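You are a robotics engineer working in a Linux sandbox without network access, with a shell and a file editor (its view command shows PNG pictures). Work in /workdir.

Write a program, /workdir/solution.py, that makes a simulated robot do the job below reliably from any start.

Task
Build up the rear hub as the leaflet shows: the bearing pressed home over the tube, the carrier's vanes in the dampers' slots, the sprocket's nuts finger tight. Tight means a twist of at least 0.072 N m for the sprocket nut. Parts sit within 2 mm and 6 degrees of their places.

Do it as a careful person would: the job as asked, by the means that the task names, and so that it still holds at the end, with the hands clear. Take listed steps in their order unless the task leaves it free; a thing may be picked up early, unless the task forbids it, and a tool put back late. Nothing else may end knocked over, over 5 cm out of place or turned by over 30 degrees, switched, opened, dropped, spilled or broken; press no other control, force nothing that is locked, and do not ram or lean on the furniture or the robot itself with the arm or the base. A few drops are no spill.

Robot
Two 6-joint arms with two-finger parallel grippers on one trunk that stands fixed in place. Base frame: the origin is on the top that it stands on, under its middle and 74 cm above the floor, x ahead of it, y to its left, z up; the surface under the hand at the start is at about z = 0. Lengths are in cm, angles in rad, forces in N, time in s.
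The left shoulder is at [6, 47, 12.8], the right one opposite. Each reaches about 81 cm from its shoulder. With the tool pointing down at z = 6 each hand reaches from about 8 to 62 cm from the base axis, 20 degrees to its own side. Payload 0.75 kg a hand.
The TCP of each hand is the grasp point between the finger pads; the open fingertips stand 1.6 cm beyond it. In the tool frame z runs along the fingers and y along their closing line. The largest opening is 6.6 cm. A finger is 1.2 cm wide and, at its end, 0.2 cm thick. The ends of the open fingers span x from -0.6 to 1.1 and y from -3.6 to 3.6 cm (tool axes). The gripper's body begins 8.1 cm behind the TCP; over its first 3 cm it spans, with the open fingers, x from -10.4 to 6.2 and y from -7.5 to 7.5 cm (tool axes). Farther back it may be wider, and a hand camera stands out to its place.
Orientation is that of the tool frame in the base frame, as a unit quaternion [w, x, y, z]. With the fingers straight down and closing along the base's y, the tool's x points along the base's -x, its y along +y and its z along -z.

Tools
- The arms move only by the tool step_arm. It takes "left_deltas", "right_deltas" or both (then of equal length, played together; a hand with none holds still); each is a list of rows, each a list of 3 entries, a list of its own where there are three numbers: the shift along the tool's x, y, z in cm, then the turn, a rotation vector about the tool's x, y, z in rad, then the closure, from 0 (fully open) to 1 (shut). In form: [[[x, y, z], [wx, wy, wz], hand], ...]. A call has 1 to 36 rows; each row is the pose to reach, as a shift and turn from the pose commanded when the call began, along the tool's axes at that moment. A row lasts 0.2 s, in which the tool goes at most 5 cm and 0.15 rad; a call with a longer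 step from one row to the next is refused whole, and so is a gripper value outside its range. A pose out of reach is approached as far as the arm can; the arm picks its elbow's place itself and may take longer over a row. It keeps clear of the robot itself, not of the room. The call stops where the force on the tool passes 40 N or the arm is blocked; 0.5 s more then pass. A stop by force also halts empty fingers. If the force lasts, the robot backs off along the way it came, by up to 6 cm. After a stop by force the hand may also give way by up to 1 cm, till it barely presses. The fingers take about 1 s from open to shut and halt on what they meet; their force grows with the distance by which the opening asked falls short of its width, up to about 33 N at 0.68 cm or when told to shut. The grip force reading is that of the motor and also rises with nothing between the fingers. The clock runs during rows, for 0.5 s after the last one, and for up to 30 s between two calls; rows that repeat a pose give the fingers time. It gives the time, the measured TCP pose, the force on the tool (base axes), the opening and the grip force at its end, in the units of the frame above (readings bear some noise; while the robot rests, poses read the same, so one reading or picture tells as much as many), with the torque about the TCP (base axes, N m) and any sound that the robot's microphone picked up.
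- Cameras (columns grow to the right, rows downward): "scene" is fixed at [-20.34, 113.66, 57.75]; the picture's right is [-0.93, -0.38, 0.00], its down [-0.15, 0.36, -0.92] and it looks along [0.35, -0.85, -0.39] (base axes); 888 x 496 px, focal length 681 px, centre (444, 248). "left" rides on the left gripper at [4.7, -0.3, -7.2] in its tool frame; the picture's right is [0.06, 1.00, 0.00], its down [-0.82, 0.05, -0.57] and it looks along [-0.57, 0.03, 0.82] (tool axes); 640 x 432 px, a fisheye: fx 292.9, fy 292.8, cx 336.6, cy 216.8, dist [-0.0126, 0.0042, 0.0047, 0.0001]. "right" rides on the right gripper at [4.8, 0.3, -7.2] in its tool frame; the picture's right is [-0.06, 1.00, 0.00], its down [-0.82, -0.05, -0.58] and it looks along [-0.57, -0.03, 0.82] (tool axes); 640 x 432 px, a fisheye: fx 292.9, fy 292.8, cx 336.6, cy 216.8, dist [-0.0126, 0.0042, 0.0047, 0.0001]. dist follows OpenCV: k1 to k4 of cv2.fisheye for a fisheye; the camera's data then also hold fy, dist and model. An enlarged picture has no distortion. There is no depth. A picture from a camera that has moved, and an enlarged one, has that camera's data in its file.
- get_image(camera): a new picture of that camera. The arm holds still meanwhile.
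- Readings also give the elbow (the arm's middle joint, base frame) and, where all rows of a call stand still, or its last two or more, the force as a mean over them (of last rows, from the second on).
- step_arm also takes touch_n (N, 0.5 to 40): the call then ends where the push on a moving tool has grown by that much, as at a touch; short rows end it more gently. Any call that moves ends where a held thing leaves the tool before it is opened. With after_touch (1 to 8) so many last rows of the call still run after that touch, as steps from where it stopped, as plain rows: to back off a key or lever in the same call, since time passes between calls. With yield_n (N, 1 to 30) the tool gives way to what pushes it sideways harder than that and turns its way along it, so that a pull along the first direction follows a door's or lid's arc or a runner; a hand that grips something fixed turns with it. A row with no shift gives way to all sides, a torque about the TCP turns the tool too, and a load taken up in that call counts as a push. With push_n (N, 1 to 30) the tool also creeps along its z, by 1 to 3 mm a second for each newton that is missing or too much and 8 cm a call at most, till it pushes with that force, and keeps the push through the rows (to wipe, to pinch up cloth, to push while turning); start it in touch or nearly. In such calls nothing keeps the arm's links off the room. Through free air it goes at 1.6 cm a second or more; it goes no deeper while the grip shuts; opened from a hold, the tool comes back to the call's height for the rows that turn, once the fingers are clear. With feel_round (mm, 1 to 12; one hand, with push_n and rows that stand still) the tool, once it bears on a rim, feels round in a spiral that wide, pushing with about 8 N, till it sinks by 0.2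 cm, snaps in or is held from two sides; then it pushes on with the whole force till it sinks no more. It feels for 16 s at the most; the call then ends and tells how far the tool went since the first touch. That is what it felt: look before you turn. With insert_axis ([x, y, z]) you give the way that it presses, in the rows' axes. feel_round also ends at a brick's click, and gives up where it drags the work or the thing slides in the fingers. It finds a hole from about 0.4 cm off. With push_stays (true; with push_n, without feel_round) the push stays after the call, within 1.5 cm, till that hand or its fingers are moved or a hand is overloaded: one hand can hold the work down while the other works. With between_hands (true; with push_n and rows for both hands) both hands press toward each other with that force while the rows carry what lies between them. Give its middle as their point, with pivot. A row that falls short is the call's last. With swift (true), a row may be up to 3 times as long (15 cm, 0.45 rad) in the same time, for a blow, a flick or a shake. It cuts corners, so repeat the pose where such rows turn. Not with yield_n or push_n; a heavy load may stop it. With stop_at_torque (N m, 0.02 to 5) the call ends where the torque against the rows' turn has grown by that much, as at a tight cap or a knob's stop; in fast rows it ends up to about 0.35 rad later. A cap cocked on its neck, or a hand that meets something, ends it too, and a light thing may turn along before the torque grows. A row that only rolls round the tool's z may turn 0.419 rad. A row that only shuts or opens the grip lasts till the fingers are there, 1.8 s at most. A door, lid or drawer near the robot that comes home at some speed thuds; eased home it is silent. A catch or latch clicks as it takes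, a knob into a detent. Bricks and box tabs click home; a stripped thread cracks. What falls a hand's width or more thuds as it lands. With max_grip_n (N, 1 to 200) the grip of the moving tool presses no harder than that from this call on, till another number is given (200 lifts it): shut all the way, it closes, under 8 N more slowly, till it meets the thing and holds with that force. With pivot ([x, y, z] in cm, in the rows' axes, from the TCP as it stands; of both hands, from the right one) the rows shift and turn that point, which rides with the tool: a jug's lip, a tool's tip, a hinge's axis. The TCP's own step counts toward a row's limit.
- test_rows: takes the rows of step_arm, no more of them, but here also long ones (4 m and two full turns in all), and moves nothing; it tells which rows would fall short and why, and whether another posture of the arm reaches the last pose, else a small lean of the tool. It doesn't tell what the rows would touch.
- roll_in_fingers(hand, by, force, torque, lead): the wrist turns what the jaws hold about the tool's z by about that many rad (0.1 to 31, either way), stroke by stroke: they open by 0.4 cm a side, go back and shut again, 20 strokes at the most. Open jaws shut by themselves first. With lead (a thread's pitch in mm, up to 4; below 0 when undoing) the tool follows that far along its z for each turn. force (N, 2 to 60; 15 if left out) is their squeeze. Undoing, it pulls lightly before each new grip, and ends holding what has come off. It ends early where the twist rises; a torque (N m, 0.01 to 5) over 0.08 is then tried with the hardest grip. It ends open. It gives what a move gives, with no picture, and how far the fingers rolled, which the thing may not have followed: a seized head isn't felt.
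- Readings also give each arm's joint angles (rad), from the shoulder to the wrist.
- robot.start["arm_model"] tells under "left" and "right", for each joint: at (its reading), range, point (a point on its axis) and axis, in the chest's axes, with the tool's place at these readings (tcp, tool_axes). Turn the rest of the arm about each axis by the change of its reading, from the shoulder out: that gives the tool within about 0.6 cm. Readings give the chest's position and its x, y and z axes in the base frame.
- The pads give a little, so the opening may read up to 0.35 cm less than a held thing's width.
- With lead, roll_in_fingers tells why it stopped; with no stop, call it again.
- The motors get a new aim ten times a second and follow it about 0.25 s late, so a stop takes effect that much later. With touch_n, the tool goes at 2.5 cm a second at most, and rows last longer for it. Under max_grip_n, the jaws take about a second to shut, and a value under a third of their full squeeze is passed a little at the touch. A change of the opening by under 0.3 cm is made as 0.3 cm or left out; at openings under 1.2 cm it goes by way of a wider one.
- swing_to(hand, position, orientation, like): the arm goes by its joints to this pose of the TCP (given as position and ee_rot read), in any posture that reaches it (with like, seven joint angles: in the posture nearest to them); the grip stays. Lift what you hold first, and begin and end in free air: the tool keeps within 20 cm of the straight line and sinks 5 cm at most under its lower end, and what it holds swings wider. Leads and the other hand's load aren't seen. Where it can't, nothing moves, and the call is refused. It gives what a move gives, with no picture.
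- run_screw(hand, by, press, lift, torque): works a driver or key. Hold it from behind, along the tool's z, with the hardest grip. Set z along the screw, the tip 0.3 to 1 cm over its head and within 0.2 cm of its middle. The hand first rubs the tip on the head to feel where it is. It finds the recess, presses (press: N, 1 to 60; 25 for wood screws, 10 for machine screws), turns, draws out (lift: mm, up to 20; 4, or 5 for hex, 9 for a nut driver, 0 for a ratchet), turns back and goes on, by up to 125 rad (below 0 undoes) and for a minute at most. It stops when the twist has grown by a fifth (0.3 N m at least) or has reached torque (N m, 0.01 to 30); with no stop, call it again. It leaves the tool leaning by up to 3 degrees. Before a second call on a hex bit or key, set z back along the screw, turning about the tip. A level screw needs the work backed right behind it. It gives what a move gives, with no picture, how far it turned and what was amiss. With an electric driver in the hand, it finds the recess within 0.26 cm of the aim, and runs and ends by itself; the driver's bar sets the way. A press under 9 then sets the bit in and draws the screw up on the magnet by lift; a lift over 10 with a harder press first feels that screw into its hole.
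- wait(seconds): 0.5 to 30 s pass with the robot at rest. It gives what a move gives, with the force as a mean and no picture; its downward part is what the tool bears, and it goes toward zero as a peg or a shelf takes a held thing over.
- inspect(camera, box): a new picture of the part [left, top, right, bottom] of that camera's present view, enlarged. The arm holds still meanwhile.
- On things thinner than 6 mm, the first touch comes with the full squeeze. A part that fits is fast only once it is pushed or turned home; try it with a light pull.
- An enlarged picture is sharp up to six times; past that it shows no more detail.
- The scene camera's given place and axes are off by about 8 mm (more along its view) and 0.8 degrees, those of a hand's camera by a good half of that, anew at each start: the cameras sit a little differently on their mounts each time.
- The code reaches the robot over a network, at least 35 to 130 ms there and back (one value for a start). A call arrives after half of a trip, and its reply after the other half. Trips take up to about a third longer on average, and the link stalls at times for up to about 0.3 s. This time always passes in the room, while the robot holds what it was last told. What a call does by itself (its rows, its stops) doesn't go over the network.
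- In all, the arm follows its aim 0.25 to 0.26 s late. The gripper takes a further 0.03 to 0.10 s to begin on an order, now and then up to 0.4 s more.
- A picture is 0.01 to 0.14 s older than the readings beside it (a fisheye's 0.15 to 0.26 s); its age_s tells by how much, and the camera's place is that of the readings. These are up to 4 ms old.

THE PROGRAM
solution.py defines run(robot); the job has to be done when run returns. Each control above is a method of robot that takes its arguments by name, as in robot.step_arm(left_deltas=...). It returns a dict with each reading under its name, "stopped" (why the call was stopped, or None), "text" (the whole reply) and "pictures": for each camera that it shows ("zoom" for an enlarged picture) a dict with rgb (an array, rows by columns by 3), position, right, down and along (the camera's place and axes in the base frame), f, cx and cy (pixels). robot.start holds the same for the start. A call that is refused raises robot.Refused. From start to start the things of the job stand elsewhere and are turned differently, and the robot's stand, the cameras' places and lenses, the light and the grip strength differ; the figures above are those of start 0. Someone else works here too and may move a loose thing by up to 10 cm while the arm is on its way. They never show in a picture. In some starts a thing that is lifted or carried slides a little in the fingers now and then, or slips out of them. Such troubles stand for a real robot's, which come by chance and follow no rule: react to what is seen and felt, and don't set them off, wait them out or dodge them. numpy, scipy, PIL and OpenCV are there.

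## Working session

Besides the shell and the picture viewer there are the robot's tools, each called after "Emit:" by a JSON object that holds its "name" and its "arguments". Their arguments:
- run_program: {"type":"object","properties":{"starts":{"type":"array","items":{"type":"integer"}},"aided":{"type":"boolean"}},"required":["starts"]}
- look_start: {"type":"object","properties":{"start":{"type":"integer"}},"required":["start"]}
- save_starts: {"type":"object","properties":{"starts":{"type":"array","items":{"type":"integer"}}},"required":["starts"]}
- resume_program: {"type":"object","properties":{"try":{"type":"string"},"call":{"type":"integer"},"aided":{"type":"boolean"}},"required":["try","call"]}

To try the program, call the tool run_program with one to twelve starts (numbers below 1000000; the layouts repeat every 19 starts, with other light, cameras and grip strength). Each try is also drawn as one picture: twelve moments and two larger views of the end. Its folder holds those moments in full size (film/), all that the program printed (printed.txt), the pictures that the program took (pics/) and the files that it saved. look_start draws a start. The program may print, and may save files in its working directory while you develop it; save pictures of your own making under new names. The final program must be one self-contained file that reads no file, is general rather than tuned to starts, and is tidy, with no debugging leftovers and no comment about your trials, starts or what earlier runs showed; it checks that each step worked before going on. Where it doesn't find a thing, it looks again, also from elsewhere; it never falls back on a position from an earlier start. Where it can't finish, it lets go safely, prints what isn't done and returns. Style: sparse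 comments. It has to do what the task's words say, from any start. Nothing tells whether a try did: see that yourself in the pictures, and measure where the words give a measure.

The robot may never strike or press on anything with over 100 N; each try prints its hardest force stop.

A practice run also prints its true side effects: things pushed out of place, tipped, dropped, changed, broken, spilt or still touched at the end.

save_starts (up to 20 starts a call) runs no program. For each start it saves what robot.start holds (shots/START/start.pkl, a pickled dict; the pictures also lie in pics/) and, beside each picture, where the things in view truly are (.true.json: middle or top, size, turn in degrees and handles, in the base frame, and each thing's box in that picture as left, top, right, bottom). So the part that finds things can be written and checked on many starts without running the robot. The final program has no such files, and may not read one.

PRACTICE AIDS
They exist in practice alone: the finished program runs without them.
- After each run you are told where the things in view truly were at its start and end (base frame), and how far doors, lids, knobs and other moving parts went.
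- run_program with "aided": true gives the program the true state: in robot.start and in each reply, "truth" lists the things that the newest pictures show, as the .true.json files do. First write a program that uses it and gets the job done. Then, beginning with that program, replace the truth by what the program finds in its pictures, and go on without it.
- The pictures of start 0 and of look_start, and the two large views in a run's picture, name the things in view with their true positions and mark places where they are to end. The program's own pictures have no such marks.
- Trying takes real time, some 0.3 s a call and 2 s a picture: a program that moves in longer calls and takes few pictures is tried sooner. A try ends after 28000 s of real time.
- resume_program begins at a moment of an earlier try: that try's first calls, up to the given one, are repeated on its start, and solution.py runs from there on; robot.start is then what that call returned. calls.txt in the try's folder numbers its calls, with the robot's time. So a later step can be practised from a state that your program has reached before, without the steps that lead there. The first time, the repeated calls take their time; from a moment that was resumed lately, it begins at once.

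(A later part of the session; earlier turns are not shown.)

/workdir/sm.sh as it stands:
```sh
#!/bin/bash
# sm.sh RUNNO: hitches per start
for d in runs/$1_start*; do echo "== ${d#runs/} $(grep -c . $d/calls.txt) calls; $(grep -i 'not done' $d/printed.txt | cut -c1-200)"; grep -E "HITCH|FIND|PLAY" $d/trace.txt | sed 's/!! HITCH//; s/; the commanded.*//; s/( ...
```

Emit:
{"name": "run_program", "arguments": {"starts": [262,263,264,265,266,267,268,269,270,271,272,273], "aided": true}}

```text
start 262: the program ran to its end; ended at 1850 s after 1035 calls; force stops 0; side effects: none; picture: runs/037_start262/film.png
truly, at the start (base frame, cm): rear wheel hub middle [34.0, 0.1, 3.5], turned 90.0 degrees; distance tube middle [26.3, 10.5, 2.4], turned -97.0 degrees; rubber damper middle [40.8, -31.4, 1.2], turned 115.0 degrees; rubber damper middle [17.8, -31.9, 1.2], turned 69.0 degrees; rubber damper middle [11.7, -13.9, 1.2], turned 96.0 degrees; rubber damper middle [38.1, -41.0, 1.2], turned -53.0 degrees; sprocket carrier middle [40.0, -18.4, 2.3], turned 83.0 degrees; rear sprocket middle [39.5, 21.0, 2.5], turned -90.0 degrees; wheel bearing middle [48.4, -5.9, 0.6], turned 140.0 degrees; sprocket nut middle [23.1, 27.7, 0.5], turned -107.0 degrees; sprocket nut middle [18.3, 9.3, 0.5], turned 147.0 degrees; sprocket nut middle [22.7, -0.6, 0.5], turned -95.0 degrees; sprocket nut middle [47.1, 1.9, 0.5], turned 151.0 degrees; leaflet middle [67.4, 5.9, 13.3], turned -91.0 degrees
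truly, at the end (base frame, cm): rear wheel hub middle [22.6, 0.3, 3.5], turned 93.0 degrees; distance tube middle [22.7, 0.3, 3.4], turned 154.0 degrees; rubber damper middle [18.8, 0.1, 5.8], turned -177.0 degrees; rubber damper middle [22.5, 4.1, 5.8], turned 93.0 degrees; rubber damper middle [26.5, 0.4, 5.8], turned 3.0 degrees; sprocket carrier middle [22.6, 0.3, 7.7], turned 93.0 degrees; rear sprocket middle [22.7, 0.3, 8.0], turned -177.0 degrees; sprocket nut middle [19.6, -3.0, 8.8], turned -125.0 degrees; sprocket nut middle [25.7, 3.6, 8.8], turned 146.0 degrees; sprocket nut middle [26.0, -2.7, 8.8], turned 146.0 degrees; sprocket nut middle [19.3, 3.3, 8.8], turned 116.0 degrees
calls 1035 hitches 15

start 263: the program ran to its end; ended at 895 s after 514 calls; force stops 0; side effects: hub sprocket is still touched; picture: runs/037_start263/film.png
truly, at the start (base frame, cm): rear wheel hub middle [31.7, 10.5, 3.5], turned -91.0 degrees; distance tube middle [46.1, 17.4, 2.4], turned -43.0 degrees; rubber damper middle [31.4, -38.8, 1.2], turned -91.0 degrees; rubber damper middle [29.3, -13.2, 1.2], turned -50.0 degrees; rubber damper middle [35.7, -27.5, 1.2], turned -150.0 degrees; rubber damper middle [59.6, -26.0, 1.2], turned -37.0 degrees; sprocket carrier middle [43.0, -8.3, 2.3], turned -88.0 degrees; rear sprocket middle [39.5, 31.0, 2.5], turned -90.0 degrees; wheel bearing middle [14.7, -8.4, 0.6], turned 29.0 degrees; sprocket nut middle [20.7, 12.4, 0.5], turned -149.0 degrees; sprocket nut middle [21.0, 31.5, 0.5], turned 105.0 degrees; sprocket nut middle [44.9, 46.3, 0.5], turned -72.0 degrees; sprocket nut middle [9.1, 29.2, 0.5], turned -98.0 degrees; leaflet middle [64.6, 9.3, 13.3], turned -94.0 degrees
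truly, at the end (base frame, cm): rear wheel hub middle [23.5, -0.8, 3.5], turned -101.0 degrees; distance tube middle [23.5, -0.9, 3.4], turned -78.0 degrees; rubber damper middle [22.7, -4.5, 5.8], turned -101.0 degrees; rubber damper middle [19.7, 0.0, 5.8], turned 168.0 degrees; sprocket carrier middle [23.5, -0.9, 7.7], turned 168.0 degrees; rear sprocket middle [23.1, -1.0, 14.7], turned 166.0 degrees; wheel bearing middle [23.5, -0.8, 6.5], turned 61.0 degrees; sprocket nut middle [20.7, 12.4, 0.5], turned -149.0 degrees; sprocket nut middle [21.0, 31.5, 0.5], turned 105.0 degrees; sprocket nut middle [44.9, 46.3, 0.5], turned -72.0 degrees; sprocket nut middle [9.1, 29.2, 0.5], turned -98.0 degrees
Not done: sprocket, nut 1, nut 2, nut 3, nut 4, centring the carrier (there is no room for the sprocket)
calls 514 hitches 36

start 264: the program ran to its end; ended at 2884 s after 1451 calls; force stops 0; side effects: none; picture: runs/037_start264/film.png
truly, at the start (base frame, cm): rear wheel hub middle [27.1, 7.1, 3.5], turned -6.0 degrees; distance tube middle [17.5, 18.7, 2.4], turned -109.0 degrees; rubber damper middle [52.3, -38.6, 1.2], turned 159.0 degrees; rubber damper middle [25.2, -34.0, 1.2], turned -123.0 degrees; rubber damper middle [35.9, -32.9, 1.2], turned 10.0 degrees; rubber damper middle [21.9, -23.5, 1.2], turned 176.0 degrees; sprocket carrier middle [40.9, -18.3, 2.3], turned -95.0 degrees; rear sprocket middle [39.5, 26.0, 2.5], turned -90.0 degrees; wheel bearing middle [22.8, -8.9, 0.6], turned -60.0 degrees; sprocket nut middle [21.4, 37.6, 0.5], turned 116.0 degrees; sprocket nut middle [14.9, 7.0, 0.5], turned 78.0 degrees; sprocket nut middle [52.7, 23.5, 0.5], turned 93.0 degrees; sprocket nut middle [25.8, 23.1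, 0.5], turned 143.0 degrees; leaflet middle [61.7, -1.6, 13.3], turned -87.0 degrees
truly, at the end (base frame, cm): rear wheel hub middle [23.7, -2.2, 3.5], turned -12.0 degrees; distance tube middle [23.7, -2.3, 3.4], turned -64.0 degrees; rubber damper middle [22.9, -6.0, 5.8], turned -102.0 degrees; rubber damper middle [27.5, -3.1, 5.8], turned -12.0 degrees; rubber damper middle [24.6, 1.5, 5.8], turned 78.0 degrees; rubber damper middle [19.9, -1.5, 5.8], turned 168.0 degrees; sprocket carrier middle [23.7, -2.3, 7.7], turned -103.0 degrees; rear sprocket middle [23.7, -2.3, 8.0], turned 167.0 degrees; wheel bearing middle [23.7, -2.2, 6.5], turned -54.0 degrees; sprocket nut middle [21.3, 1.5, 8.8], turned 13.0 degrees; sprocket nut middle [19.9, -4.7, 8.8], turned 54.0 degrees; sprocket nut middle [27.0, -8.5, 1.2], turned -34.0 degrees; sprocket nut middle [27.5, 0.1, 8.8], turned 131.0 degrees
Not done: nut 4, centring the carrier (no nut is to be seen)
calls 1451 hitches 17

start 265: the program ran to its end; ended at 1368 s after 817 calls; force stops 0; side effects: none; picture: runs/037_start265/film.png
truly, at the start (base frame, cm): rear wheel hub middle [40.1, -2.6, 3.5], turned -9.0 degrees; distance tube middle [33.2, -47.1, 2.4], turned -108.0 degrees; rubber damper middle [14.5, -12.7, 1.2], turned 136.0 degrees; rubber damper middle [24.7, -25.1, 1.2], turned -34.0 degrees; rubber damper middle [41.4, -37.1, 1.2], turned 85.0 degrees; rubber damper middle [24.8, -36.9, 1.2], turned 158.0 degrees; sprocket carrier middle [41.9, -20.2, 2.3], turned -6.0 degrees; rear sprocket middle [39.5, 16.0, 2.5], turned -90.0 degrees; wheel bearing middle [42.6, -53.1, 0.6], turned 18.0 degrees; sprocket nut middle [22.5, -3.5, 0.5], turned -87.0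 degrees; sprocket nut middle [23.6, 4.1, 0.5], turned -121.0 degrees; sprocket nut middle [9.1, 10.2, 0.5], turned 53.0 degrees; sprocket nut middle [26.9, -2.7, 0.5], turned 166.0 degrees; leaflet middle [65.8, -7.5, 13.3], turned -86.0 degrees
truly, at the end (base frame, cm): rear wheel hub middle [22.0, -0.2, 3.5], turned -10.0 degrees; distance tube middle [22.0, -0.3, 3.4], turned -136.0 degrees; rubber damper middle [21.4, -4.0, 5.8], turned -100.0 degrees; rubber damper middle [25.9, -0.8, 5.8], turned -10.0 degrees; rubber damper middle [22.7, 3.6, 5.8], turned 80.0 degrees; rubber damper middle [18.2, 0.5, 5.8], turned 170.0 degrees; sprocket carrier middle [22.1, -0.2, 7.7], turned -9.0 degrees; rear sprocket middle [22.0, -0.2, 8.0], turned 170.0 degrees; wheel bearing middle [22.0, -0.2, 6.5], turned 97.0 degrees; sprocket nut middle [18.4, -2.8, 8.8], turned -77.0 degrees; sprocket nut middle [24.7, -3.8, 8.8], turned 162.0 degrees; sprocket nut middle [25.7, 2.4, 8.8], turned 74.0 degrees; sprocket nut middle [19.4, 3.5, 8.8], turned 83.0 degrees
calls 817 hitches 8

start 266: the program ran to its end; ended at 1261 s after 728 calls; force stops 0; side effects: none; picture: runs/037_start266/film.png
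truly, at the start (base frame, cm): rear wheel hub middle [18.5, 12.8, 3.5], turned -74.0 degrees; distance tube middle [13.0, -8.7, 2.4], turned -28.0 degrees; rubber damper middle [33.8, 3.6, 1.2], turned 88.0 degrees; rubber damper middle [43.1, -25.4, 1.2], turned -170.0 degrees; rubber damper middle [20.3, -9.3, 1.2], turned -175.0 degrees; rubber damper middle [19.3, -19.1, 1.2], turned 21.0 degrees; sprocket carrier middle [34.4, -8.1, 2.3], turned 16.0 degrees; rear sprocket middle [34.5, 31.0, 2.5], turned -90.0 degrees; wheel bearing middle [12.2, -0.6, 0.6], turned 30.0 degrees; sprocket nut middle [40.8, 13.2, 0.5], turned -57.0 degrees; sprocket nut middle [24.0, 36.5, 0.5], turned 72.0 degrees; sprocket nut middle [26.9, 26.0, 0.5], turned 120.0 degrees; sprocket nut middle [41.7, 22.3, 0.5], turned 8.0 degrees; leaflet middle [57.9, 3.1, 13.3], turned -96.0 degrees
truly, at the end (base frame, cm): rear wheel hub middle [20.9, 0.2, 3.5], turned -87.0 degrees; distance tube middle [20.9, 0.1, 3.4], turned -41.0 degrees; rubber damper middle [20.7, 4.0, 5.8], turned 93.0 degrees; rubber damper middle [17.2, -0.1, 5.8], turned -177.0 degrees; rubber damper middle [21.2, -3.7, 5.8], turned -87.0 degrees; rubber damper middle [24.8, 0.4, 5.8], turned 4.0 degrees; sprocket carrier middle [20.9, 0.2, 7.7], turned 3.0 degrees; rear sprocket middle [20.9, 0.1, 8.0], turned -177.0 degrees; wheel bearing middle [20.9, 0.2, 6.5], turned 55.0 degrees; sprocket nut middle [23.9, 3.5, 8.8], turned -92.0 degrees; sprocket nut middle [17.9, -3.2, 8.8], turned -5.0 degrees; sprocket nut middle [24.2, -2.8, 8.8], turned 10.0 degrees; sprocket nut middle [17.5, 3.2, 8.8], turned -65.0 degrees
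calls 728 hitches 5

start 267: the program ran to its end; ended at 1714 s after 910 calls; force stops 0; side effects: none; picture: runs/037_start267/film.png
truly, at the start (base frame, cm): rear wheel hub middle [29.2, 9.0, 3.5], turned -88.0 degrees; distance tube middle [15.8, 1.5, 2.4], turned -160.0 degrees; rubber damper middle [10.2, -20.0, 1.2], turned -155.0 degrees; rubber damper middle [7.1, -9.9, 1.2], turned 23.0 degrees; rubber damper middle [42.2, -19.3, 1.2], turned -36.0 degrees; rubber damper middle [35.6, -28.7, 1.2], turned -87.0 degrees; sprocket carrier middle [27.7, -12.7, 2.3], turned -77.0 degrees; rear sprocket middle [29.5, 26.0, 2.5], turned -90.0 degrees; wheel bearing middle [19.6, -34.3, 0.6], turned -117.0 degrees; sprocket nut middle [8.4, 32.2, 0.5], turned -35.0 degrees; sprocket nut middle [7.0, 5.1, 0.5], turned 94.0 degrees; sprocket nut middle [10.9, 8.5, 0.5], turned 78.0 degrees; sprocket nut middle [19.9, 36.7, 0.5], turned -11.0 degrees; leaflet middle [52.5, 7.6, 13.3], turned -89.0 degrees
truly, at the end (base frame, cm): rear wheel hub middle [19.6, 0.8, 3.5], turned -95.0 degrees; distance tube middle [19.6, 0.9, 3.4], turned -132.0 degrees; rubber damper middle [15.7, 1.1, 5.8], turned 174.0 degrees; rubber damper middle [19.2, -3.1, 5.8], turned -96.0 degrees; sprocket carrier middle [19.6, 0.6, 7.7], turned -95.0 degrees; rear sprocket middle [19.6, 0.7, 8.0], turned 174.0 degrees; sprocket nut middle [16.8, 4.1, 8.8], turned -41.0 degrees; sprocket nut middle [7.0, 5.1, 0.5], turned 94.0 degrees; sprocket nut middle [22.5, -2.8, 8.8], turned 81.0 degrees; sprocket nut middle [23.1, 3.5, 8.8], turned -43.0 degrees
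Not done: nut 4, centring the carrier (the nut is out of reach)
calls 910 hitches 22

start 268: the program ran to its end; ended at 1588 s after 686 calls; force stops 0; side effects: none; picture: runs/037_start268/film.png
truly, at the start (base frame, cm): rear wheel hub middle [30.7, -7.5, 3.5], turned -89.0 degrees; distance tube middle [40.2, -21.7, 2.4], turned 91.0 degrees; rubber damper middle [13.8, 1.3, 1.2], turned -133.0 degrees; rubber damper middle [6.7, -14.9, 1.2], turned 125.0 degrees; rubber damper middle [31.7, -27.0, 1.2], turned 114.0 degrees; rubber damper middle [43.7, -15.1, 1.2], turned -17.0 degrees; sprocket carrier middle [50.5, -38.1, 2.3], turned -155.0 degrees; rear sprocket middle [34.5, 21.0, 2.5], turned -90.0 degrees; wheel bearing middle [14.1, 10.5, 0.6], turned 68.0 degrees; sprocket nut middle [39.9, 7.5, 0.5], turned 57.0 degrees; sprocket nut middle [33.4, 7.9, 0.5], turned 147.0 degrees; sprocket nut middle [47.6, 1.0, 0.5], turned -96.0 degrees; sprocket nut middle [8.2, 24.8, 0.5], turned 106.0 degrees; leaflet middle [61.7, 4.4, 13.3], turned -87.0 degrees
truly, at the end (base frame, cm): rear wheel hub middle [20.5, 0.0, 3.5], turned -87.0 degrees; distance tube middle [20.5, 0.1, 3.4], turned 113.0 degrees; rubber damper middle [16.7, -0.1, 5.8], turned -177.0 degrees; rubber damper middle [20.3, 3.9, 5.8], turned 93.0 degrees; rubber damper middle [24.4, 0.1, 5.8], turned 2.0 degrees; sprocket carrier middle [20.4, 0.0, 7.7], turned -88.0 degrees; rear sprocket middle [21.4, 0.7, 10.2], turned -177.0 degrees; wheel bearing middle [20.5, 0.0, 6.5], turned 58.0 degrees; sprocket nut middle [39.9, 7.5, 0.5], turned 57.0 degrees; sprocket nut middle [33.4, 7.9, 0.5], turned 147.0 degrees; sprocket nut middle [47.6, 1.0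, 0.5], turned -96.0 degrees; sprocket nut middle [8.2, 24.8, 0.5], turned 106.0 degrees
Not done: sprocket, nut 1, nut 2, nut 3, nut 4, centring the carrier (no sprocket is to be seen)
calls 686 hitches 8

start 269: the program ran to its end; ended at 1530 s after 871 calls; force stops 0; side effects: none; picture: runs/037_start269/film.png
truly, at the start (base frame, cm): rear wheel hub middle [38.1, -6.7, 3.5], turned -86.0 degrees; distance tube middle [18.9, -40.2, 2.4], turned -139.0 degrees; rubber damper middle [21.2, -12.0, 1.2], turned 30.0 degrees; rubber damper middle [13.7, -27.3, 1.2], turned -137.0 degrees; rubber damper middle [32.1, -44.4, 1.2], turned 145.0 degrees; rubber damper middle [43.1, -42.6, 1.2], turned -24.0 degrees; sprocket carrier middle [32.1, -26.4, 2.3], turned -88.0 degrees; rear sprocket middle [34.5, 11.0, 2.5], turned -90.0 degrees; wheel bearing middle [20.4, 7.0, 0.6], turned -113.0 degrees; sprocket nut middle [44.0, 12.6, 0.5], turned 75.0 degrees; sprocket nut middle [18.7, -4.5, 0.5], turned 8.0 degrees; sprocket nut middle [14.1, -17.6, 0.5], turned 151.0 degrees; sprocket nut middle [36.5, 23.5, 0.5], turned -96.0 degrees; leaflet middle [57.5, -12.7, 13.3], turned -92.0 degrees
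truly, at the end (base frame, cm): rear wheel hub middle [20.6, -1.6, 3.5], turned -90.0 degrees; rubber damper middle [24.5, -1.5, 5.8], turned 0.0 degrees; rubber damper middle [16.7, -1.5, 5.8], turned 180.0 degrees; rubber damper middle [20.6, 2.3, 5.8], turned 90.0 degrees; sprocket carrier middle [20.7, -1.5, 7.7], turned -90.0 degrees; rear sprocket middle [20.7, -1.4, 8.0], turned -90.0 degrees; wheel bearing middle [20.6, -1.6, 6.5], turned -107.0 degrees; sprocket nut middle [23.8, 1.7, 8.8], turned 82.0 degrees; sprocket nut middle [17.5, 1.7, 8.8], turned -38.0 degrees; sprocket nut middle [17.5, -4.7, 8.8], turned 172.0 degrees; sprocket nut middle [23.8, -4.7, 8.8], turned -94.0 degrees
calls 871 hitches 11

start 270: the program ran to its end; ended at 1358 s after 798 calls; force stops 0; side effects: none; picture: runs/037_start270/film.png
truly, at the start (base frame, cm): rear wheel hub middle [43.4, 1.9, 3.5], turned -154.0 degrees; rubber damper middle [28.1, -5.4, 1.2], turned 37.0 degrees; rubber damper middle [28.7, -18.8, 1.2], turned -175.0 degrees; rubber damper middle [41.0, -38.3, 1.2], turned 133.0 degrees; rubber damper middle [25.7, -30.7, 1.2], turned 82.0 degrees; sprocket carrier middle [43.2, -19.5, 2.3], turned -14.0 degrees; rear sprocket middle [39.5, 26.0, 2.5], turned -90.0 degrees; wheel bearing middle [29.0, 11.3, 0.6], turned 64.0 degrees; sprocket nut middle [19.5, -7.3, 0.5], turned -149.0 degrees; sprocket nut middle [22.6, 7.7, 0.5], turned -40.0 degrees; sprocket nut middle [25.4, 24.9, 0.5], turned 107.0 degrees; sprocket nut middle [39.9, 17.8, 0.5], turned 20.0 degrees; leaflet middle [67.4, 11.6, 13.3], turned -90.0 degrees
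truly, at the end (base frame, cm): rear wheel hub middle [22.4, -1.9, 3.5], turned -153.0 degrees; rubber damper middle [25.8, -0.2, 5.8], turned 27.0 degrees; rubber damper middle [24.2, -5.4, 5.8], turned -62.0 degrees; rubber damper middle [19.0, -3.8, 5.8], turned -153.0 degrees; rubber damper middle [20.7, 1.5, 5.8], turned 117.0 degrees; sprocket carrier middle [22.4, -2.0, 7.7], turned 117.0 degrees; rear sprocket middle [22.5, -2.0, 8.0], turned -153.0 degrees; wheel bearing middle [22.4, -1.9, 6.5], turned 71.0 degrees; sprocket nut middle [26.7, -3.4, 8.8], turned -158.0 degrees; sprocket nut middle [18.2, -0.6, 8.8], turned -58.0 degrees; sprocket nut middle [23.8, 2.3, 8.8], turned 80.0 degrees; sprocket nut middle [21.1, -6.3, 8.8], turned 18.0 degrees
calls 798 hitches 4

start 271: the program ran to its end; ended at 1582 s after 975 calls; force stops 0; side effects: none; picture: runs/037_start271/film.png
truly, at the start (base frame, cm): rear wheel hub middle [42.1, 8.0, 3.5], turned -161.0 degrees; distance tube middle [21.5, -24.0, 2.4], turned 156.0 degrees; rubber damper middle [16.3, 2.7, 1.2], turned -168.0 degrees; rubber damper middle [37.4, -42.3, 1.2], turned -5.0 degrees; rubber damper middle [47.2, -35.5, 1.2], turned -52.0 degrees; rubber damper middle [49.2, -15.6, 1.2], turned -177.0 degrees; sprocket carrier middle [34.2, -12.4, 2.3], turned -57.0 degrees; rear sprocket middle [39.5, 26.0, 2.5], turned -90.0 degrees; wheel bearing middle [27.4, 16.5, 0.6], turned 37.0 degrees; sprocket nut middle [19.4, -13.0, 0.5], turned 132.0 degrees; sprocket nut middle [46.8, 27.9, 0.5], turned 0.0 degrees; sprocket nut middle [26.5, 6.7, 0.5], turned 64.0 degrees; sprocket nut middle [29.2, 39.2, 0.5], turned -6.0 degrees; leaflet middle [66.1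, 8.1, 13.3], turned -91.0 degrees
truly, at the end (base frame, cm): rear wheel hub middle [23.2, 0.0, 3.5], turned -160.0 degrees; distance tube middle [23.3, 0.0, 3.4], turned 134.0 degrees; rubber damper middle [19.6, -1.3, 5.8], turned -160.0 degrees; rubber damper middle [24.5, -3.6, 5.8], turned -70.0 degrees; rubber damper middle [26.9, 1.3, 5.8], turned 20.0 degrees; sprocket carrier middle [23.2, 0.0, 7.7], turned -70.0 degrees; rear sprocket middle [23.1, 0.1, 8.0], turned -160.0 degrees; wheel bearing middle [23.2, 0.0, 6.5], turned 21.0 degrees; sprocket nut middle [21.2, -4.0, 8.8], turned 161.0 degrees; sprocket nut middle [27.2, -1.9, 8.8], turned -47.0 degrees; sprocket nut middle [19.1, 2.0, 8.8], turned 74.0 degrees; sprocket nut middle [25.1, 4.1, 8.8], turned -49.0 degrees
calls 975 hitches 9

start 272: the program ran to its end; ended at 1900 s after 1034 calls; force stops 0; side effects: none; picture: runs/037_start272/film.png
truly, at the start (base frame, cm): rear wheel hub middle [27.5, 6.0, 3.5], turned -80.0 degrees; distance tube middle [20.5, -8.3, 2.4], turned 4.0 degrees; rubber damper middle [28.7, -28.6, 1.2], turned 147.0 degrees; rubber damper middle [13.2, -29.7, 1.2], turned 88.0 degrees; rubber damper middle [48.9, -26.6, 1.2], turned -113.0 degrees; rubber damper middle [7.7, -12.3, 1.2], turned -134.0 degrees; sprocket carrier middle [39.5, -11.8, 2.3], turned -77.0 degrees; rear sprocket middle [34.5, 26.0, 2.5], turned -90.0 degrees; wheel bearing middle [43.5, -34.9, 0.6], turned 125.0 degrees; sprocket nut middle [20.1, 33.7, 0.5], turned 14.0 degrees; sprocket nut middle [36.4, 18.5, 0.5], turned -49.0 degrees; sprocket nut middle [11.3, -3.9, 0.5], turned 103.0 degrees; sprocket nut middle [10.6, 20.2, 0.5], turned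 57.0 degrees; leaflet middle [59.6, 13.6, 13.3], turned -93.0 degrees
truly, at the end (base frame, cm): rear wheel hub middle [23.9, -0.4, 3.5], turned -85.0 degrees; distance tube middle [23.9, -0.5, 3.4], turned 38.0 degrees; rubber damper middle [20.0, -0.7, 5.8], turned -176.0 degrees; rubber damper middle [24.2, -4.3, 5.8], turned -86.0 degrees; rubber damper middle [23.6, 3.4, 5.8], turned 94.0 degrees; sprocket carrier middle [23.9, -0.5, 7.7], turned -86.0 degrees; rear sprocket middle [23.9, -0.5, 8.0], turned -85.0 degrees; wheel bearing middle [23.9, -0.4, 6.5], turned 178.0 degrees; sprocket nut middle [20.5, 2.5, 8.8], turned -59.0 degrees; sprocket nut middle [21.0, -3.9, 8.8], turned -56.0 degrees; sprocket nut middle [27.3, -3.4, 8.8], turned -138.0 degrees; sprocket nut middle [26.9, 2.9, 8.8], turned 155.0 degrees
calls 1034 hitches 5

start 273: the program ran to its end; ended at 1429 s after 839 calls; force stops 0; side effects: none; picture: runs/037_start273/film.png
truly, at the start (base frame, cm): rear wheel hub middle [31.5, 12.1, 3.5], turned -71.0 degrees; distance tube middle [7.2, 12.3, 2.4], turned -3.0 degrees; rubber damper middle [14.5, -18.0, 1.2], turned -50.0 degrees; rubber damper middle [50.5, -15.1, 1.2], turned 37.0 degrees; rubber damper middle [56.8, -25.9, 1.2], turned 18.0 degrees; rubber damper middle [18.1, -36.9, 1.2], turned -88.0 degrees; sprocket carrier middle [32.3, -10.5, 2.3], turned -88.0 degrees; rear sprocket middle [34.5, 31.0, 2.5], turned -90.0 degrees; wheel bearing middle [6.6, 7.2, 0.6], turned 117.0 degrees; sprocket nut middle [4.9, 17.5, 0.5], turned 12.0 degrees; sprocket nut middle [27.8, 42.8, 0.5], turned 68.0 degrees; sprocket nut middle [17.3, 11.0, 0.5], turned 19.0 degrees; sprocket nut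 middle [10.6, 28.4, 0.5], turned 24.0 degrees; leaflet middle [57.0, 19.0, 13.3], turned -89.0 degrees
truly, at the end (base frame, cm): rear wheel hub middle [20.1, -0.1, 3.5], turned -69.0 degrees; rubber damper middle [18.8, 3.5, 5.8], turned 110.0 degrees; sprocket carrier middle [20.2, -0.2, 7.7], turned 20.0 degrees; rear sprocket middle [20.2, -0.2, 8.0], turned -160.0 degrees; sprocket nut middle [22.1, 3.9, 8.8], turned -3.0 degrees; sprocket nut middle [18.2, -4.3, 8.8], turned 12.0 degrees; sprocket nut middle [24.2, -2.1, 8.8], turned 14.0 degrees; sprocket nut middle [16.1, 1.7, 8.8], turned 12.0 degrees; leaflet middle [57.0, 19.0, 13.3], turned -89.0 degrees
calls 839 hitches 12
```

```bash
cd /workdir && ./sm.sh 037 14
```

```text
== 037_start262 1035 calls; 
 128 forced drop tube (26.15 10.52 1.87 | -67.8 tilt 0.2) hub dist 12.5
 131 the tube slipped out of the fingers
 145 FIND tube (26.25 10.41 0.00 | 0.0 tilt 0.0)
 160 forced drop tube (26.27 9.69 7.43 | -66.9 tilt 0.3) hub dist 11.6
 163 the tube slipped out of the fingers
 176 FIND tube askew (23.87 8.49 0.82 | -63.9 tilt 89.4)
 259 the bearing does not go in
 261 forced drop bearing (26.20 -2.02 11.53 | 55.8 tilt 0.3) hub dist 0.1
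 264 the bearing slipped out of the fingers
 277 FIND bearing fitted (26.19 -2.00 5.88 | 8.7 tilt 0.0)
 331 the damper slipped out of the fingers
 345 FIND damper (43.63 -25.95 0.00 | 106.0 tilt 0.0)
 382 the damper slipped out of the fingers
 396 FIND damper (22.04 -18.40 0.00 | 123.4 tilt 0.0)
== 037_start263 514 calls; Not done: sprocket, nut 1, nut 2, nut 3, nut 4, centring the carrier (there is no room for the sprocket)
 246 forced drop damper (19.94 0.18 6.67 | 167.8 tilt 0.9) hub dist 3.9
 249 the damper slipped out of the fingers
 263 FIND damper fitted (19.91 0.11 4.60 | 167.9 tilt 0.0)
 305 forced drop carrier (33.90 -10.72 10.19 | -9.8 tilt 0.4) hub dist 14.4
 308 the carrier slipped out of the fingers
 321 FIND carrier (34.10 -10.69 0.00 | -9.5 tilt 0.0)
 333 forced drop carrier (30.36 -5.03 9.79 | -12.0 tilt 0.2) hub dist 8.0
 336 the carrier slipped out of the fingers
 349 FIND carrier askew (26.75 -5.91 5.14 | 14.5 tilt 58.7)
 359 the hand does not get to its place
 429 forced drop sprocket (23.43 -1.18 10.89 | -13.3 tilt 0.1) hub dist 0.3
 432 the sprocket slipped out of the fingers
 501 FIND sprocket askew (23.31 -0.99 9.71 | 76.4 tilt 0.3)
 513 there is no room for the sprocket
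== 037_start264 1451 calls; Not done: nut 4, centring the carrier (no nut is to be seen)
 91 forced drop bearing (13.99 -16.14 0.91 | 67.6 tilt 0.1) hub dist 27.2
 94 the bearing slipped out of the fingers
 108 FIND bearing (13.99 -16.16 0.00 | 0.0 tilt 0.0)
 139 forced drop tube (23.81 -0.86 8.39 | -78.2 tilt 0.5) hub dist 1.1
 142 the tube slipped out of the fingers
 155 FIND tube askew (23.77 -0.95 5.94 | 0.0 tilt 0.6)
 234 the bearing is not in its seat
 246 FIND bearing askew (24.34 -1.27 6.39 | 1.7 tilt 17.1)
 269 FIND bearing askew (24.29 -1.32 6.32 | 1.7 tilt 12.9)
 292 FIND bearing askew (24.30 -1.30 6.40 | -3.0 tilt 13.4)
 318 FIND bearing askew (24.28 -1.32 6.36 | 2.3 tilt 12.7)
 344 FIND bearing askew (24.31 -1.32 6.37 | 1.9 tilt 12.9)
 371 FIND bearing askew (24.29 -1.33 6.36 | 1.2 tilt 12.8)
 397 FIND bearing askew (24.27 -1.32 6.44 | -1.4 tilt 13.0)
== 037_start265 817 calls; 
 83 forced drop nut (29.42 -15.52 2.43 | -42.1 tilt 0.3) hub dist 16.7
 86 the nut slipped out of the fingers
 100 FIND nut (29.33 -15.61 0.00 | 18.8 tilt 0.0)
 114 forced drop nut (25.73 -5.30 3.45 | -15.6 tilt 0.3) hub dist 14.8
 117 the nut slipped out of the fingers
 131 FIND nut (25.64 -5.31 0.00 | 44.3 tilt 0.0)
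 202 forced drop tube (33.03 -47.29 2.28 | 0.2 tilt 0.7) hub dist 48.2
 205 the tube slipped out of the fingers
 219 FIND tube askew (38.65 -46.96 0.82 | 88.1 tilt 89.7)
 233 forced drop tube (37.22 -45.29 3.12 | 123.8 tilt 88.1) hub dist 47.4
 236 the tube slipped out of the fingers
 250 FIND tube askew (30.94 -44.00 0.82 | -58.6 tilt 89.2)
 797 PLAY [0.00 0.00 2.02 deg | 0.01 -0.06 0.00]
 816 PLAY [-0.00 -0.00 -0.14 deg | -0.02 -0.02 0.00]
== 037_start266 728 calls; 
 75 the damper is not where it was
 366 forced drop sprocket (20.85 0.10 10.03 | 3.3 tilt 0.1) hub dist 0.0
 369 the sprocket slipped out of the fingers
 383 FIND sprocket fitted (20.85 0.14 7.70 | 3.3 tilt 0.0)
 535 forced drop nut (33.30 12.02 2.50 | -174.4 tilt 0.6) hub dist 17.3
 538 the nut slipped out of the fingers
 552 FIND nut (33.28 12.00 0.00 | 64.3 tilt 0.0)
 704 PLAY [0.00 0.00 0.31 deg | -0.17 0.09 0.00]
 727 PLAY [-0.00 0.00 0.06 deg | 0.05 0.03 0.00]
== 037_start267 910 calls; Not done: nut 4, centring the carrier (the nut is out of reach)
 87 forced drop tube (20.05 -21.88 3.09 | 67.5 tilt 0.3) hub dist 32.4
 90 the tube slipped out of the fingers
 104 FIND tube (20.19 -21.80 0.00 | -0.0 tilt 0.0)
 168 the tube is not in its seat
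 181 FIND tube fitted (19.88 0.98 1.06 | -5.6 tilt 0.0)
 208 the bearing is not in its seat
 220 FIND bearing askew (19.94 1.05 6.53 | -0.7 tilt 12.0)
 242 FIND bearing askew (19.90 1.08 6.42 | -0.1 tilt 12.0)
 266 FIND bearing askew (19.93 1.05 6.51 | 1.5 tilt 11.9)
 293 FIND bearing askew (19.91 1.05 6.51 | 0.5 tilt 11.9)
 320 FIND bearing askew (19.91 1.06 6.50 | 0.5 tilt 11.5)
 343 FIND bearing askew (19.89 1.06 6.52 | -2.0 tilt 11.6)
 366 FIND bearing askew (19.89 1.05 6.55 | 0.5 tilt 11.4)
 391 FIND bearing askew (19.90 1.05 6.47 | -1.6 tilt 11.0)
== 037_start268 686 calls; Not done: sprocket, nut 1, nut 2, nut 3, nut 4, centring the carrier (no sprocket is to be seen)
 82 forced drop damper (17.88 20.11 2.51 | -132.3 tilt 0.4) hub dist 30.4
 85 the damper slipped out of the fingers
 99 FIND damper (17.67 20.52 0.00 | -141.8 tilt 0.0)
 158 forced drop bearing (20.73 0.18 8.99 | -64.4 tilt 0.2) hub dist 0.1
 161 the bearing slipped out of the fingers
 175 FIND bearing fitted (20.68 0.12 5.82 | 3.0 tilt 0.0)
 329 forced drop sprocket (21.49 0.71 12.52 | 5.3 tilt 1.3) hub dist 1.0
 332 the sprocket slipped out of the fingers
 509 no sprocket is to be seen
 685 no sprocket is to be seen
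== 037_start269 871 calls; 
 198 the bearing slipped out of the fingers
 212 FIND bearing (21.50 10.05 0.00 | -0.0 tilt 0.0)
 269 forced drop damper (24.59 -1.83 8.54 | -1.5 tilt 0.5) hub dist 3.9
 272 the damper slipped out of the fingers
 286 FIND damper askew (24.32 -2.02 5.34 | -2.2 tilt 17.5)
 299 the damper slipped out of the fingers
 313 FIND damper (34.69 -10.17 0.00 | -6.8 tilt 0.0)
 458 forced drop sprocket (20.56 -2.02 11.43 | 177.6 tilt 0.2) hub dist 0.2
 461 the sprocket slipped out of the fingers
 475 FIND sprocket fitted (20.57 -1.75 7.66 | 87.5 tilt 0.0)
 479 the nut is not where it was
 491 forced drop nut (30.82 9.21 4.42 | -154.4 tilt 0.2) hub dist 15.0
 494 the nut slipped out of the fingers
 508 FIND nut (30.89 9.20 0.00 | 26.1 tilt 0.0)
== 037_start270 798 calls; 
 302 forced drop damper (21.60 1.23 6.70 | 115.7 tilt 0.4) hub dist 3.8
 305 the damper slipped out of the fingers
 319 FIND damper fitted (21.62 1.20 4.69 | 116.0 tilt 0.0)
 364 forced drop carrier (33.00 -6.69 9.74 | 25.9 tilt 0.6) hub dist 10.7
 367 the carrier slipped out of the fingers
 380 FIND carrier askew (30.77 -5.82 3.42 | 25.8 tilt 37.8)
 751 PLAY [-0.00 0.00 0.28 deg | -0.18 -0.10 -0.00]
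 772 PLAY [-0.00 -0.00 -0.34 deg | -0.04 0.13 0.00]
 797 PLAY [-0.00 0.00 -0.17 deg | -0.01 0.10 -0.00]
== 037_start271 975 calls; 
 144 forced drop nut (25.80 6.60 1.82 | -176.0 tilt 0.3) hub dist 15.7
 147 the nut slipped out of the fingers
 161 FIND nut (25.80 6.63 0.00 | 3.9 tilt 0.0)
 182 the hub is not where it was
 253 forced drop tube (21.15 -24.05 1.45 | 67.4 tilt 0.8) hub dist 23.9
 256 the tube slipped out of the fingers
 270 FIND tube (21.20 -23.91 0.00 | -0.0 tilt 0.0)
 450 forced drop damper (37.25 -42.31 1.03 | -5.6 tilt 0.5) hub dist 44.6
 453 the damper slipped out of the fingers
 467 FIND damper (37.07 -42.34 0.00 | -8.5 tilt 0.0)
 646 forced drop nut (31.64 29.79 3.58 | -136.8 tilt 0.4) hub dist 31.0
 649 the nut slipped out of the fingers
 663 FIND nut (31.15 30.89 0.00 | 44.4 tilt 0.0)
 923 PLAY [-0.00 -0.00 1.26 deg | -0.02 0.10 0.00]
== 037_start272 1034 calls; 
 363 forced drop sprocket (26.54 3.33 12.62 | 18.6 tilt 0.9) hub dist 5.0
 366 the sprocket slipped out of the fingers
 436 FIND sprocket askew (46.02 4.07 6.43 | 49.1 tilt 64.8)
 452 the fingers have not got the sprocket
 629 FIND sprocket askew (28.20 3.34 6.82 | 4.1 tilt 63.8)
 680 forced drop sprocket (23.41 -0.65 10.14 | -174.6 tilt 0.2) hub dist 0.0
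 683 the sprocket slipped out of the fingers
 697 FIND sprocket fitted (23.37 -0.63 7.62 | 5.1 tilt 0.0)
 990 PLAY [-0.00 -0.00 0.08 deg | -0.14 -0.11 0.00]
1011 PLAY [0.00 -0.00 -1.40 deg | 0.07 0.11 0.00]
1033 PLAY [0.00 0.00 0.21 deg | -0.00 0.05 -0.00]
== 037_start273 839 calls; 
 119 forced drop tube (10.21 8.70 4.94 | -84.0 tilt 0.3) hub dist 13.6
 122 the tube slipped out of the fingers
 136 FIND tube (10.29 8.57 0.00 | -0.0 tilt 0.0)
 169 the bearing needs another grip
 242 the damper does not go in
 361 forced drop carrier (29.32 -6.01 9.78 | 20.7 tilt 0.4) hub dist 10.6
 364 the carrier slipped out of the fingers
 377 FIND carrier askew (28.14 -4.58 3.33 | 25.7 tilt 36.8)
 413 forced drop carrier (30.92 -7.07 11.50 | 21.2 tilt 0.4) hub dist 12.5
 416 the carrier slipped out of the fingers
 429 FIND carrier (33.14 -6.93 0.00 | 1.8 tilt 0.0)
 498 forced drop nut (14.05 18.13 2.66 | -157.2 tilt 0.4) hub dist 19.2
 501 the nut slipped out of the fingers
 515 FIND nut (14.88 17.73 0.00 | 21.9 tilt 0.0)
```

```bash
cd /workdir && for s in 262 263 264 265 266 267 268 269 270 271 272 273; do echo "== $s"; sed -n '/STEP 2 insert/,/STEP 3/p' runs/037_start$s/trace.txt | grep -A6 "match . hub" | head -9 | grep -v "^--\|STEP" | cut -c1-170; done
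```

```text
== 262
 250    match r hub 0.71 n298 [-0.05 -0.03 -0.17 deg | -0.02 0.01 0.06] true d(0.1 -0.1) z[0.0, 7.1] yaw 0 tilt 0
 255    held 0.10/0.72 slid 0.01 [-0.21 0.04 0.02 deg | -0.10 0.00 0.48] w 3.58 true d(0.1 -0.1) z[7.5, 8.7] yaw 0 tilt 0
 257    lower left 0.68 push 6.8
 258    feel z 7.23 
 259 !! HITCH the bearing does not go in
 260    lane (array([26.117, -1.913]), array([26.117, -1.913])) []
 261 !! HITCH forced drop bearing (26.20 -2.02 11.53 | 55.8 tilt 0.3) hub dist 0.1
 271    match r hub 0.70 n491 [-0.09 -0.02 0.10 deg | 0.05 -0.10 0.03] true d(0.0 -0.0) z[0.0, 7.1] yaw 0 tilt 0
== 263
 146    match r hub 0.76 n314 [-0.07 -0.05 -0.51 deg | -0.06 0.25 -0.11] true d(-0.1 -0.0) z[0.0, 7.1] yaw 1 tilt 0
 155    held 0.09/0.74 slid 0.01 [-0.36 0.87 0.00 deg | -0.01 -0.00 0.10] w 3.50 true d(-0.1 -0.0) z[7.1, 8.3] yaw 0 tilt 0
 158    lower left 0.16 push 7.5
 158    let go (23.72 -0.54 6.42 | 77.4 tilt 0.2) hand tilt 1
 161    match r bearing 0.78 n168 [-0.00 0.11 -0.00 deg | 0.05 0.03 0.14] true d(-0.1 0.0) z[6.0, 7.2] yaw 0 tilt 0
== 264
 223    match r hub 0.68 n297 [-0.23 0.23 0.07 deg | 0.01 0.01 -0.01] true d(-0.5 -0.7) z[0.0, 7.1] yaw -0 tilt 0
 228    held 0.10/0.67 slid 0.01 [-0.09 0.35 0.00 deg | -0.02 -0.00 0.23] w 3.53 true d(-0.5 -0.5) z[7.5, 8.8] yaw 0 tilt 1
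 231    lower left 0.43 push 7.8
 231    let go (24.30 -1.44 6.58 | 78.2 tilt 0.4) hand tilt 1
 234    match r bearing 0.34 n161 [-0.11 -0.38 0.00 deg | -0.17 0.02 0.77] true d(-0.5 -0.5) z[5.8, 8.4] yaw 0 tilt 16
 234 !! HITCH the bearing is not in its seat
 234  LOOK FOR bearing
 240    match r hub 0.73 n480 [-0.09 0.20 0.22 deg | 0.02 0.06 0.10] true d(-0.5 -0.6) z[0.0, 7.1] yaw -0 tilt 0
 240    identify bearing 3 [24.3 -1.5  4. ] 12.0 -> 0.28 ('(24.31 -1.21 6.56 | -1.0 tilt 18.6)', 'true d(-0.5 -0.7) z[5.8, 8.4] yaw 0 tilt 16')
== 265
 313    match r hub 0.73 n272 [0.07 0.11 0.14 deg | -0.05 -0.00 -0.03] true d(-0.3 0.1) z[0.0, 7.1] yaw 0 tilt 0
 322    held 0.10/0.77 slid 0.02 [-0.40 0.48 0.00 deg | -0.05 -0.00 0.19] w 3.50 true d(-0.3 0.1) z[7.2, 8.4] yaw 0 tilt 0
 325    lower left 0.31 push 8.0
 325    let go (22.33 -0.28 6.57 | 80.0 tilt 0.2) hand tilt 1
 328    match r bearing 0.74 n174 [0.05 0.16 0.00 deg | 0.03 -0.03 0.29] true d(-0.3 0.1) z[6.0, 7.2] yaw 0 tilt 0
== 266
 172    match l hub 0.72 n340 [-0.06 0.04 -0.03 deg | -0.01 -0.02 -0.04] true d(-0.1 0.1) z[0.0, 7.1] yaw 0 tilt 0
 179    held 0.10/0.56 slid 0.04 [-0.17 0.67 0.01 deg | -0.10 -0.01 0.22] w 3.60 true d(-0.1 0.2) z[7.3, 8.5] yaw 0 tilt 0
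 182    lower left 0.31 push 11.9
 182    let go (20.75 0.11 6.62 | -62.9 tilt 0.4) hand tilt 1
 185    match l bearing 0.62 n165 [-0.01 0.05 0.00 deg | 0.04 0.03 0.11] true d(-0.1 0.2) z[6.0, 7.2] yaw 0 tilt 0
== 267
 194    match r hub 0.78 n301 [-0.02 0.03 -0.28 deg | 0.02 -0.04 -0.01] true d(-0.2 -0.0) z[0.0, 7.1] yaw 1 tilt 0
 203    held 0.11/0.76 slid 0.02 [-0.14 0.28 0.00 deg | 0.01 -0.00 0.09] w 3.52 true d(-0.2 -0.1) z[7.1, 8.4] yaw 0 tilt 0
 205    lower left 0.52 push 7.1
 205    let go (19.90 0.96 6.83 | 84.0 tilt 0.3) hand tilt 1
 208    match r bearing 0.26 n173 [0.03 -0.11 -0.00 deg | 0.07 0.03 0.41] true d(-0.3 -0.2) z[6.0, 8.3] yaw 0 tilt 13
 208 !! HITCH the bearing is not in its seat
 208  LOOK FOR bearing
 214    match r hub 0.76 n485 [-0.04 0.07 0.23 deg | -0.00 0.05 0.02] true d(-0.2 -0.1) z[0.0, 7.1] yaw 1 tilt 0
 214    identify bearing 3 [19.9  0.9  4. ] 12.0 -> 0.31 ('(19.97 1.05 6.55 | 85.0 tilt 13.0)', 'true d(-0.3 -0.1) z[6.0, 8.3] yaw 0 tilt 13')
== 268
 156    match l hub 0.80 n321 [-0.08 -0.03 0.09 deg | -0.03 0.03 0.09] true d(-0.2 -0.1) z[0.0, 7.1] yaw -0 tilt 0
 158 !! HITCH forced drop bearing (20.73 0.18 8.99 | -64.4 tilt 0.2) hub dist 0.1
 161 !! HITCH the bearing slipped out of the fingers
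 163  LOOK FOR bearing
 169    match l hub 0.77 n473 [0.05 -0.10 -0.11 deg | 0.00 0.02 0.03] true d(-0.2 -0.1) z[0.0, 7.1] yaw -0 tilt 0
 169    identify bearing 3 [20.7  0.2  4. ] 12.0 -> 0.32 ('(20.66 0.09 5.97 | 0.1 tilt 1.4)', 'true d(-0.2 -0.1) z[6.0, 7.2] yaw 0 tilt 0')
 175    identify bearing 3 [20.7  0.1  6.6] 0.8 -> 0.50 ('(20.68 0.07 5.97 | 0.0 tilt 0.1)', 'true d(-0.2 -0.1) z[6.0, 7.2] yaw 0 tilt 0')
 175    FIND bearing  fitted (20.68 0.12 5.82 | 3.0 tilt 0.0)
== 269
 206    match l hub 0.71 n500 [-0.05 0.27 -0.36 deg | -0.09 0.23 0.17] true d(0.1 0.1) z[0.0, 7.1] yaw 1 tilt 0
 206    identify bearing 3 [21.   4.9  4. ] 12.0 -> 0.59 ('(21.51 10.07 0.05 | 0.0 tilt 1.8)', 'true d(-0.2 0.2) z[0.0, 1.2] yaw 0 tilt 0')
 212    identify bearing 3 [21.5 10.1  0.6] 0.8 -> 0.49 ('(21.50 10.05 0.06 | -0.0 tilt 0.2)', 'true d(-0.2 0.2) z[0.0, 1.2] yaw 0 tilt 0')
 212    FIND bearing   (21.50 10.05 0.00 | -0.0 tilt 0.0)
 212    lane (array([20.584, -1.644]), array([20.584, -1.644])) []
 212  GRASP bearing left (21.50 10.05 0.00 | -0.0 tilt 0.0) span 40 cost 0.0 q5 0.0 w 3.55/5.2 tilt 0
 214    match l bearing 0.73 n175 [0.12 0.13 -0.00 deg | 0.03 -0.05 -0.04] true d(-0.2 0.3) z[0.0, 1.2] yaw 0 tilt 0
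 228    match l hub 0.76 n322 [-0.22 0.08 0.06 deg | 0.04 -0.00 -0.02] true d(0.1 0.1) z[0.0, 7.1] yaw 1 tilt 0
== 270
 204    match l hub 0.75 n311 [0.02 -0.22 0.06 deg | -0.02 -0.02 -0.01] true d(-0.8 0.2) z[0.0, 7.1] yaw -0 tilt 0
 210    held 0.12/0.62 slid 0.02 [0.08 0.34 0.00 deg | -0.14 0.00 0.19] w 3.51 true d(-0.8 0.2) z[7.5, 8.7] yaw 0 tilt 0
 212    lower left 0.61 push 4.4
 213    feel z 6.86  it sank and bears again, or is held from two sides; the commanded pose is now th
 213    let go (23.28 -2.31 6.35 | -63.8 tilt 0.1) hand tilt 0
 216    match l bearing 0.69 n165 [0.02 0.08 0.00 deg | 0.02 -0.06 0.13] true d(-0.8 0.2) z[6.0, 7.2] yaw 0 tilt 0
== 271
 323    match l hub 0.73 n307 [-0.18 0.24 -0.29 deg | -0.01 0.24 0.30] true d(0.8 -0.0) z[0.0, 7.1] yaw 0 tilt 0
 332    held 0.11/0.59 slid 0.03 [-0.17 0.21 0.02 deg | -0.02 -0.02 0.16] w 3.56 true d(0.8 -0.0) z[6.9, 8.2] yaw 0 tilt 1
 333    lower left 0.54 push 4.8
 333    let go (22.43 -0.02 7.02 | -69.9 tilt 0.5) hand tilt 1
 336    match l bearing 0.71 n163 [-0.09 0.07 -0.00 deg | -0.05 0.05 0.12] true d(0.7 -0.1) z[6.0, 7.2] yaw 0 tilt 0
== 272
 186    match r hub 0.76 n313 [-0.02 -0.17 0.02 deg | 0.03 -0.02 -0.13] true d(0.2 -0.1) z[0.0, 7.1] yaw 0 tilt 0
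 192    held 0.10/0.75 slid 0.01 [0.30 0.09 0.00 deg | 0.03 0.00 0.07] w 3.51 true d(0.3 -0.1) z[7.2, 8.5] yaw 0 tilt 1
 195    lower left 0.28 push 8.4
 195    let go (23.45 -0.50 6.43 | 72.6 tilt 1.0) hand tilt 1
 198    match r bearing 0.76 n161 [-0.10 0.16 0.00 deg | 0.01 0.13 0.28] true d(0.3 -0.1) z[6.0, 7.2] yaw 0 tilt 0
== 273
 187    match r hub 0.68 n324 [-0.12 -0.12 -0.05 deg | 0.02 -0.10 -0.11] true d(-0.2 0.1) z[0.0, 7.1] yaw 0 tilt 0
 192    held 0.09/0.70 slid 0.04 [-0.64 0.80 0.01 deg | -0.16 -0.01 0.08] w 3.51 true d(-0.2 0.0) z[7.4, 8.7] yaw 0 tilt 0
 196    lower left 0.21 push 12.3
 196    let go (20.46 -0.31 6.41 | 65.7 tilt 0.3) hand tilt 1
 199    match r bearing 0.77 n164 [-0.21 0.17 -0.00 deg | 0.00 0.02 0.15] true d(-0.2 0.1) z[6.0, 7.2] yaw 0 tilt 0
```

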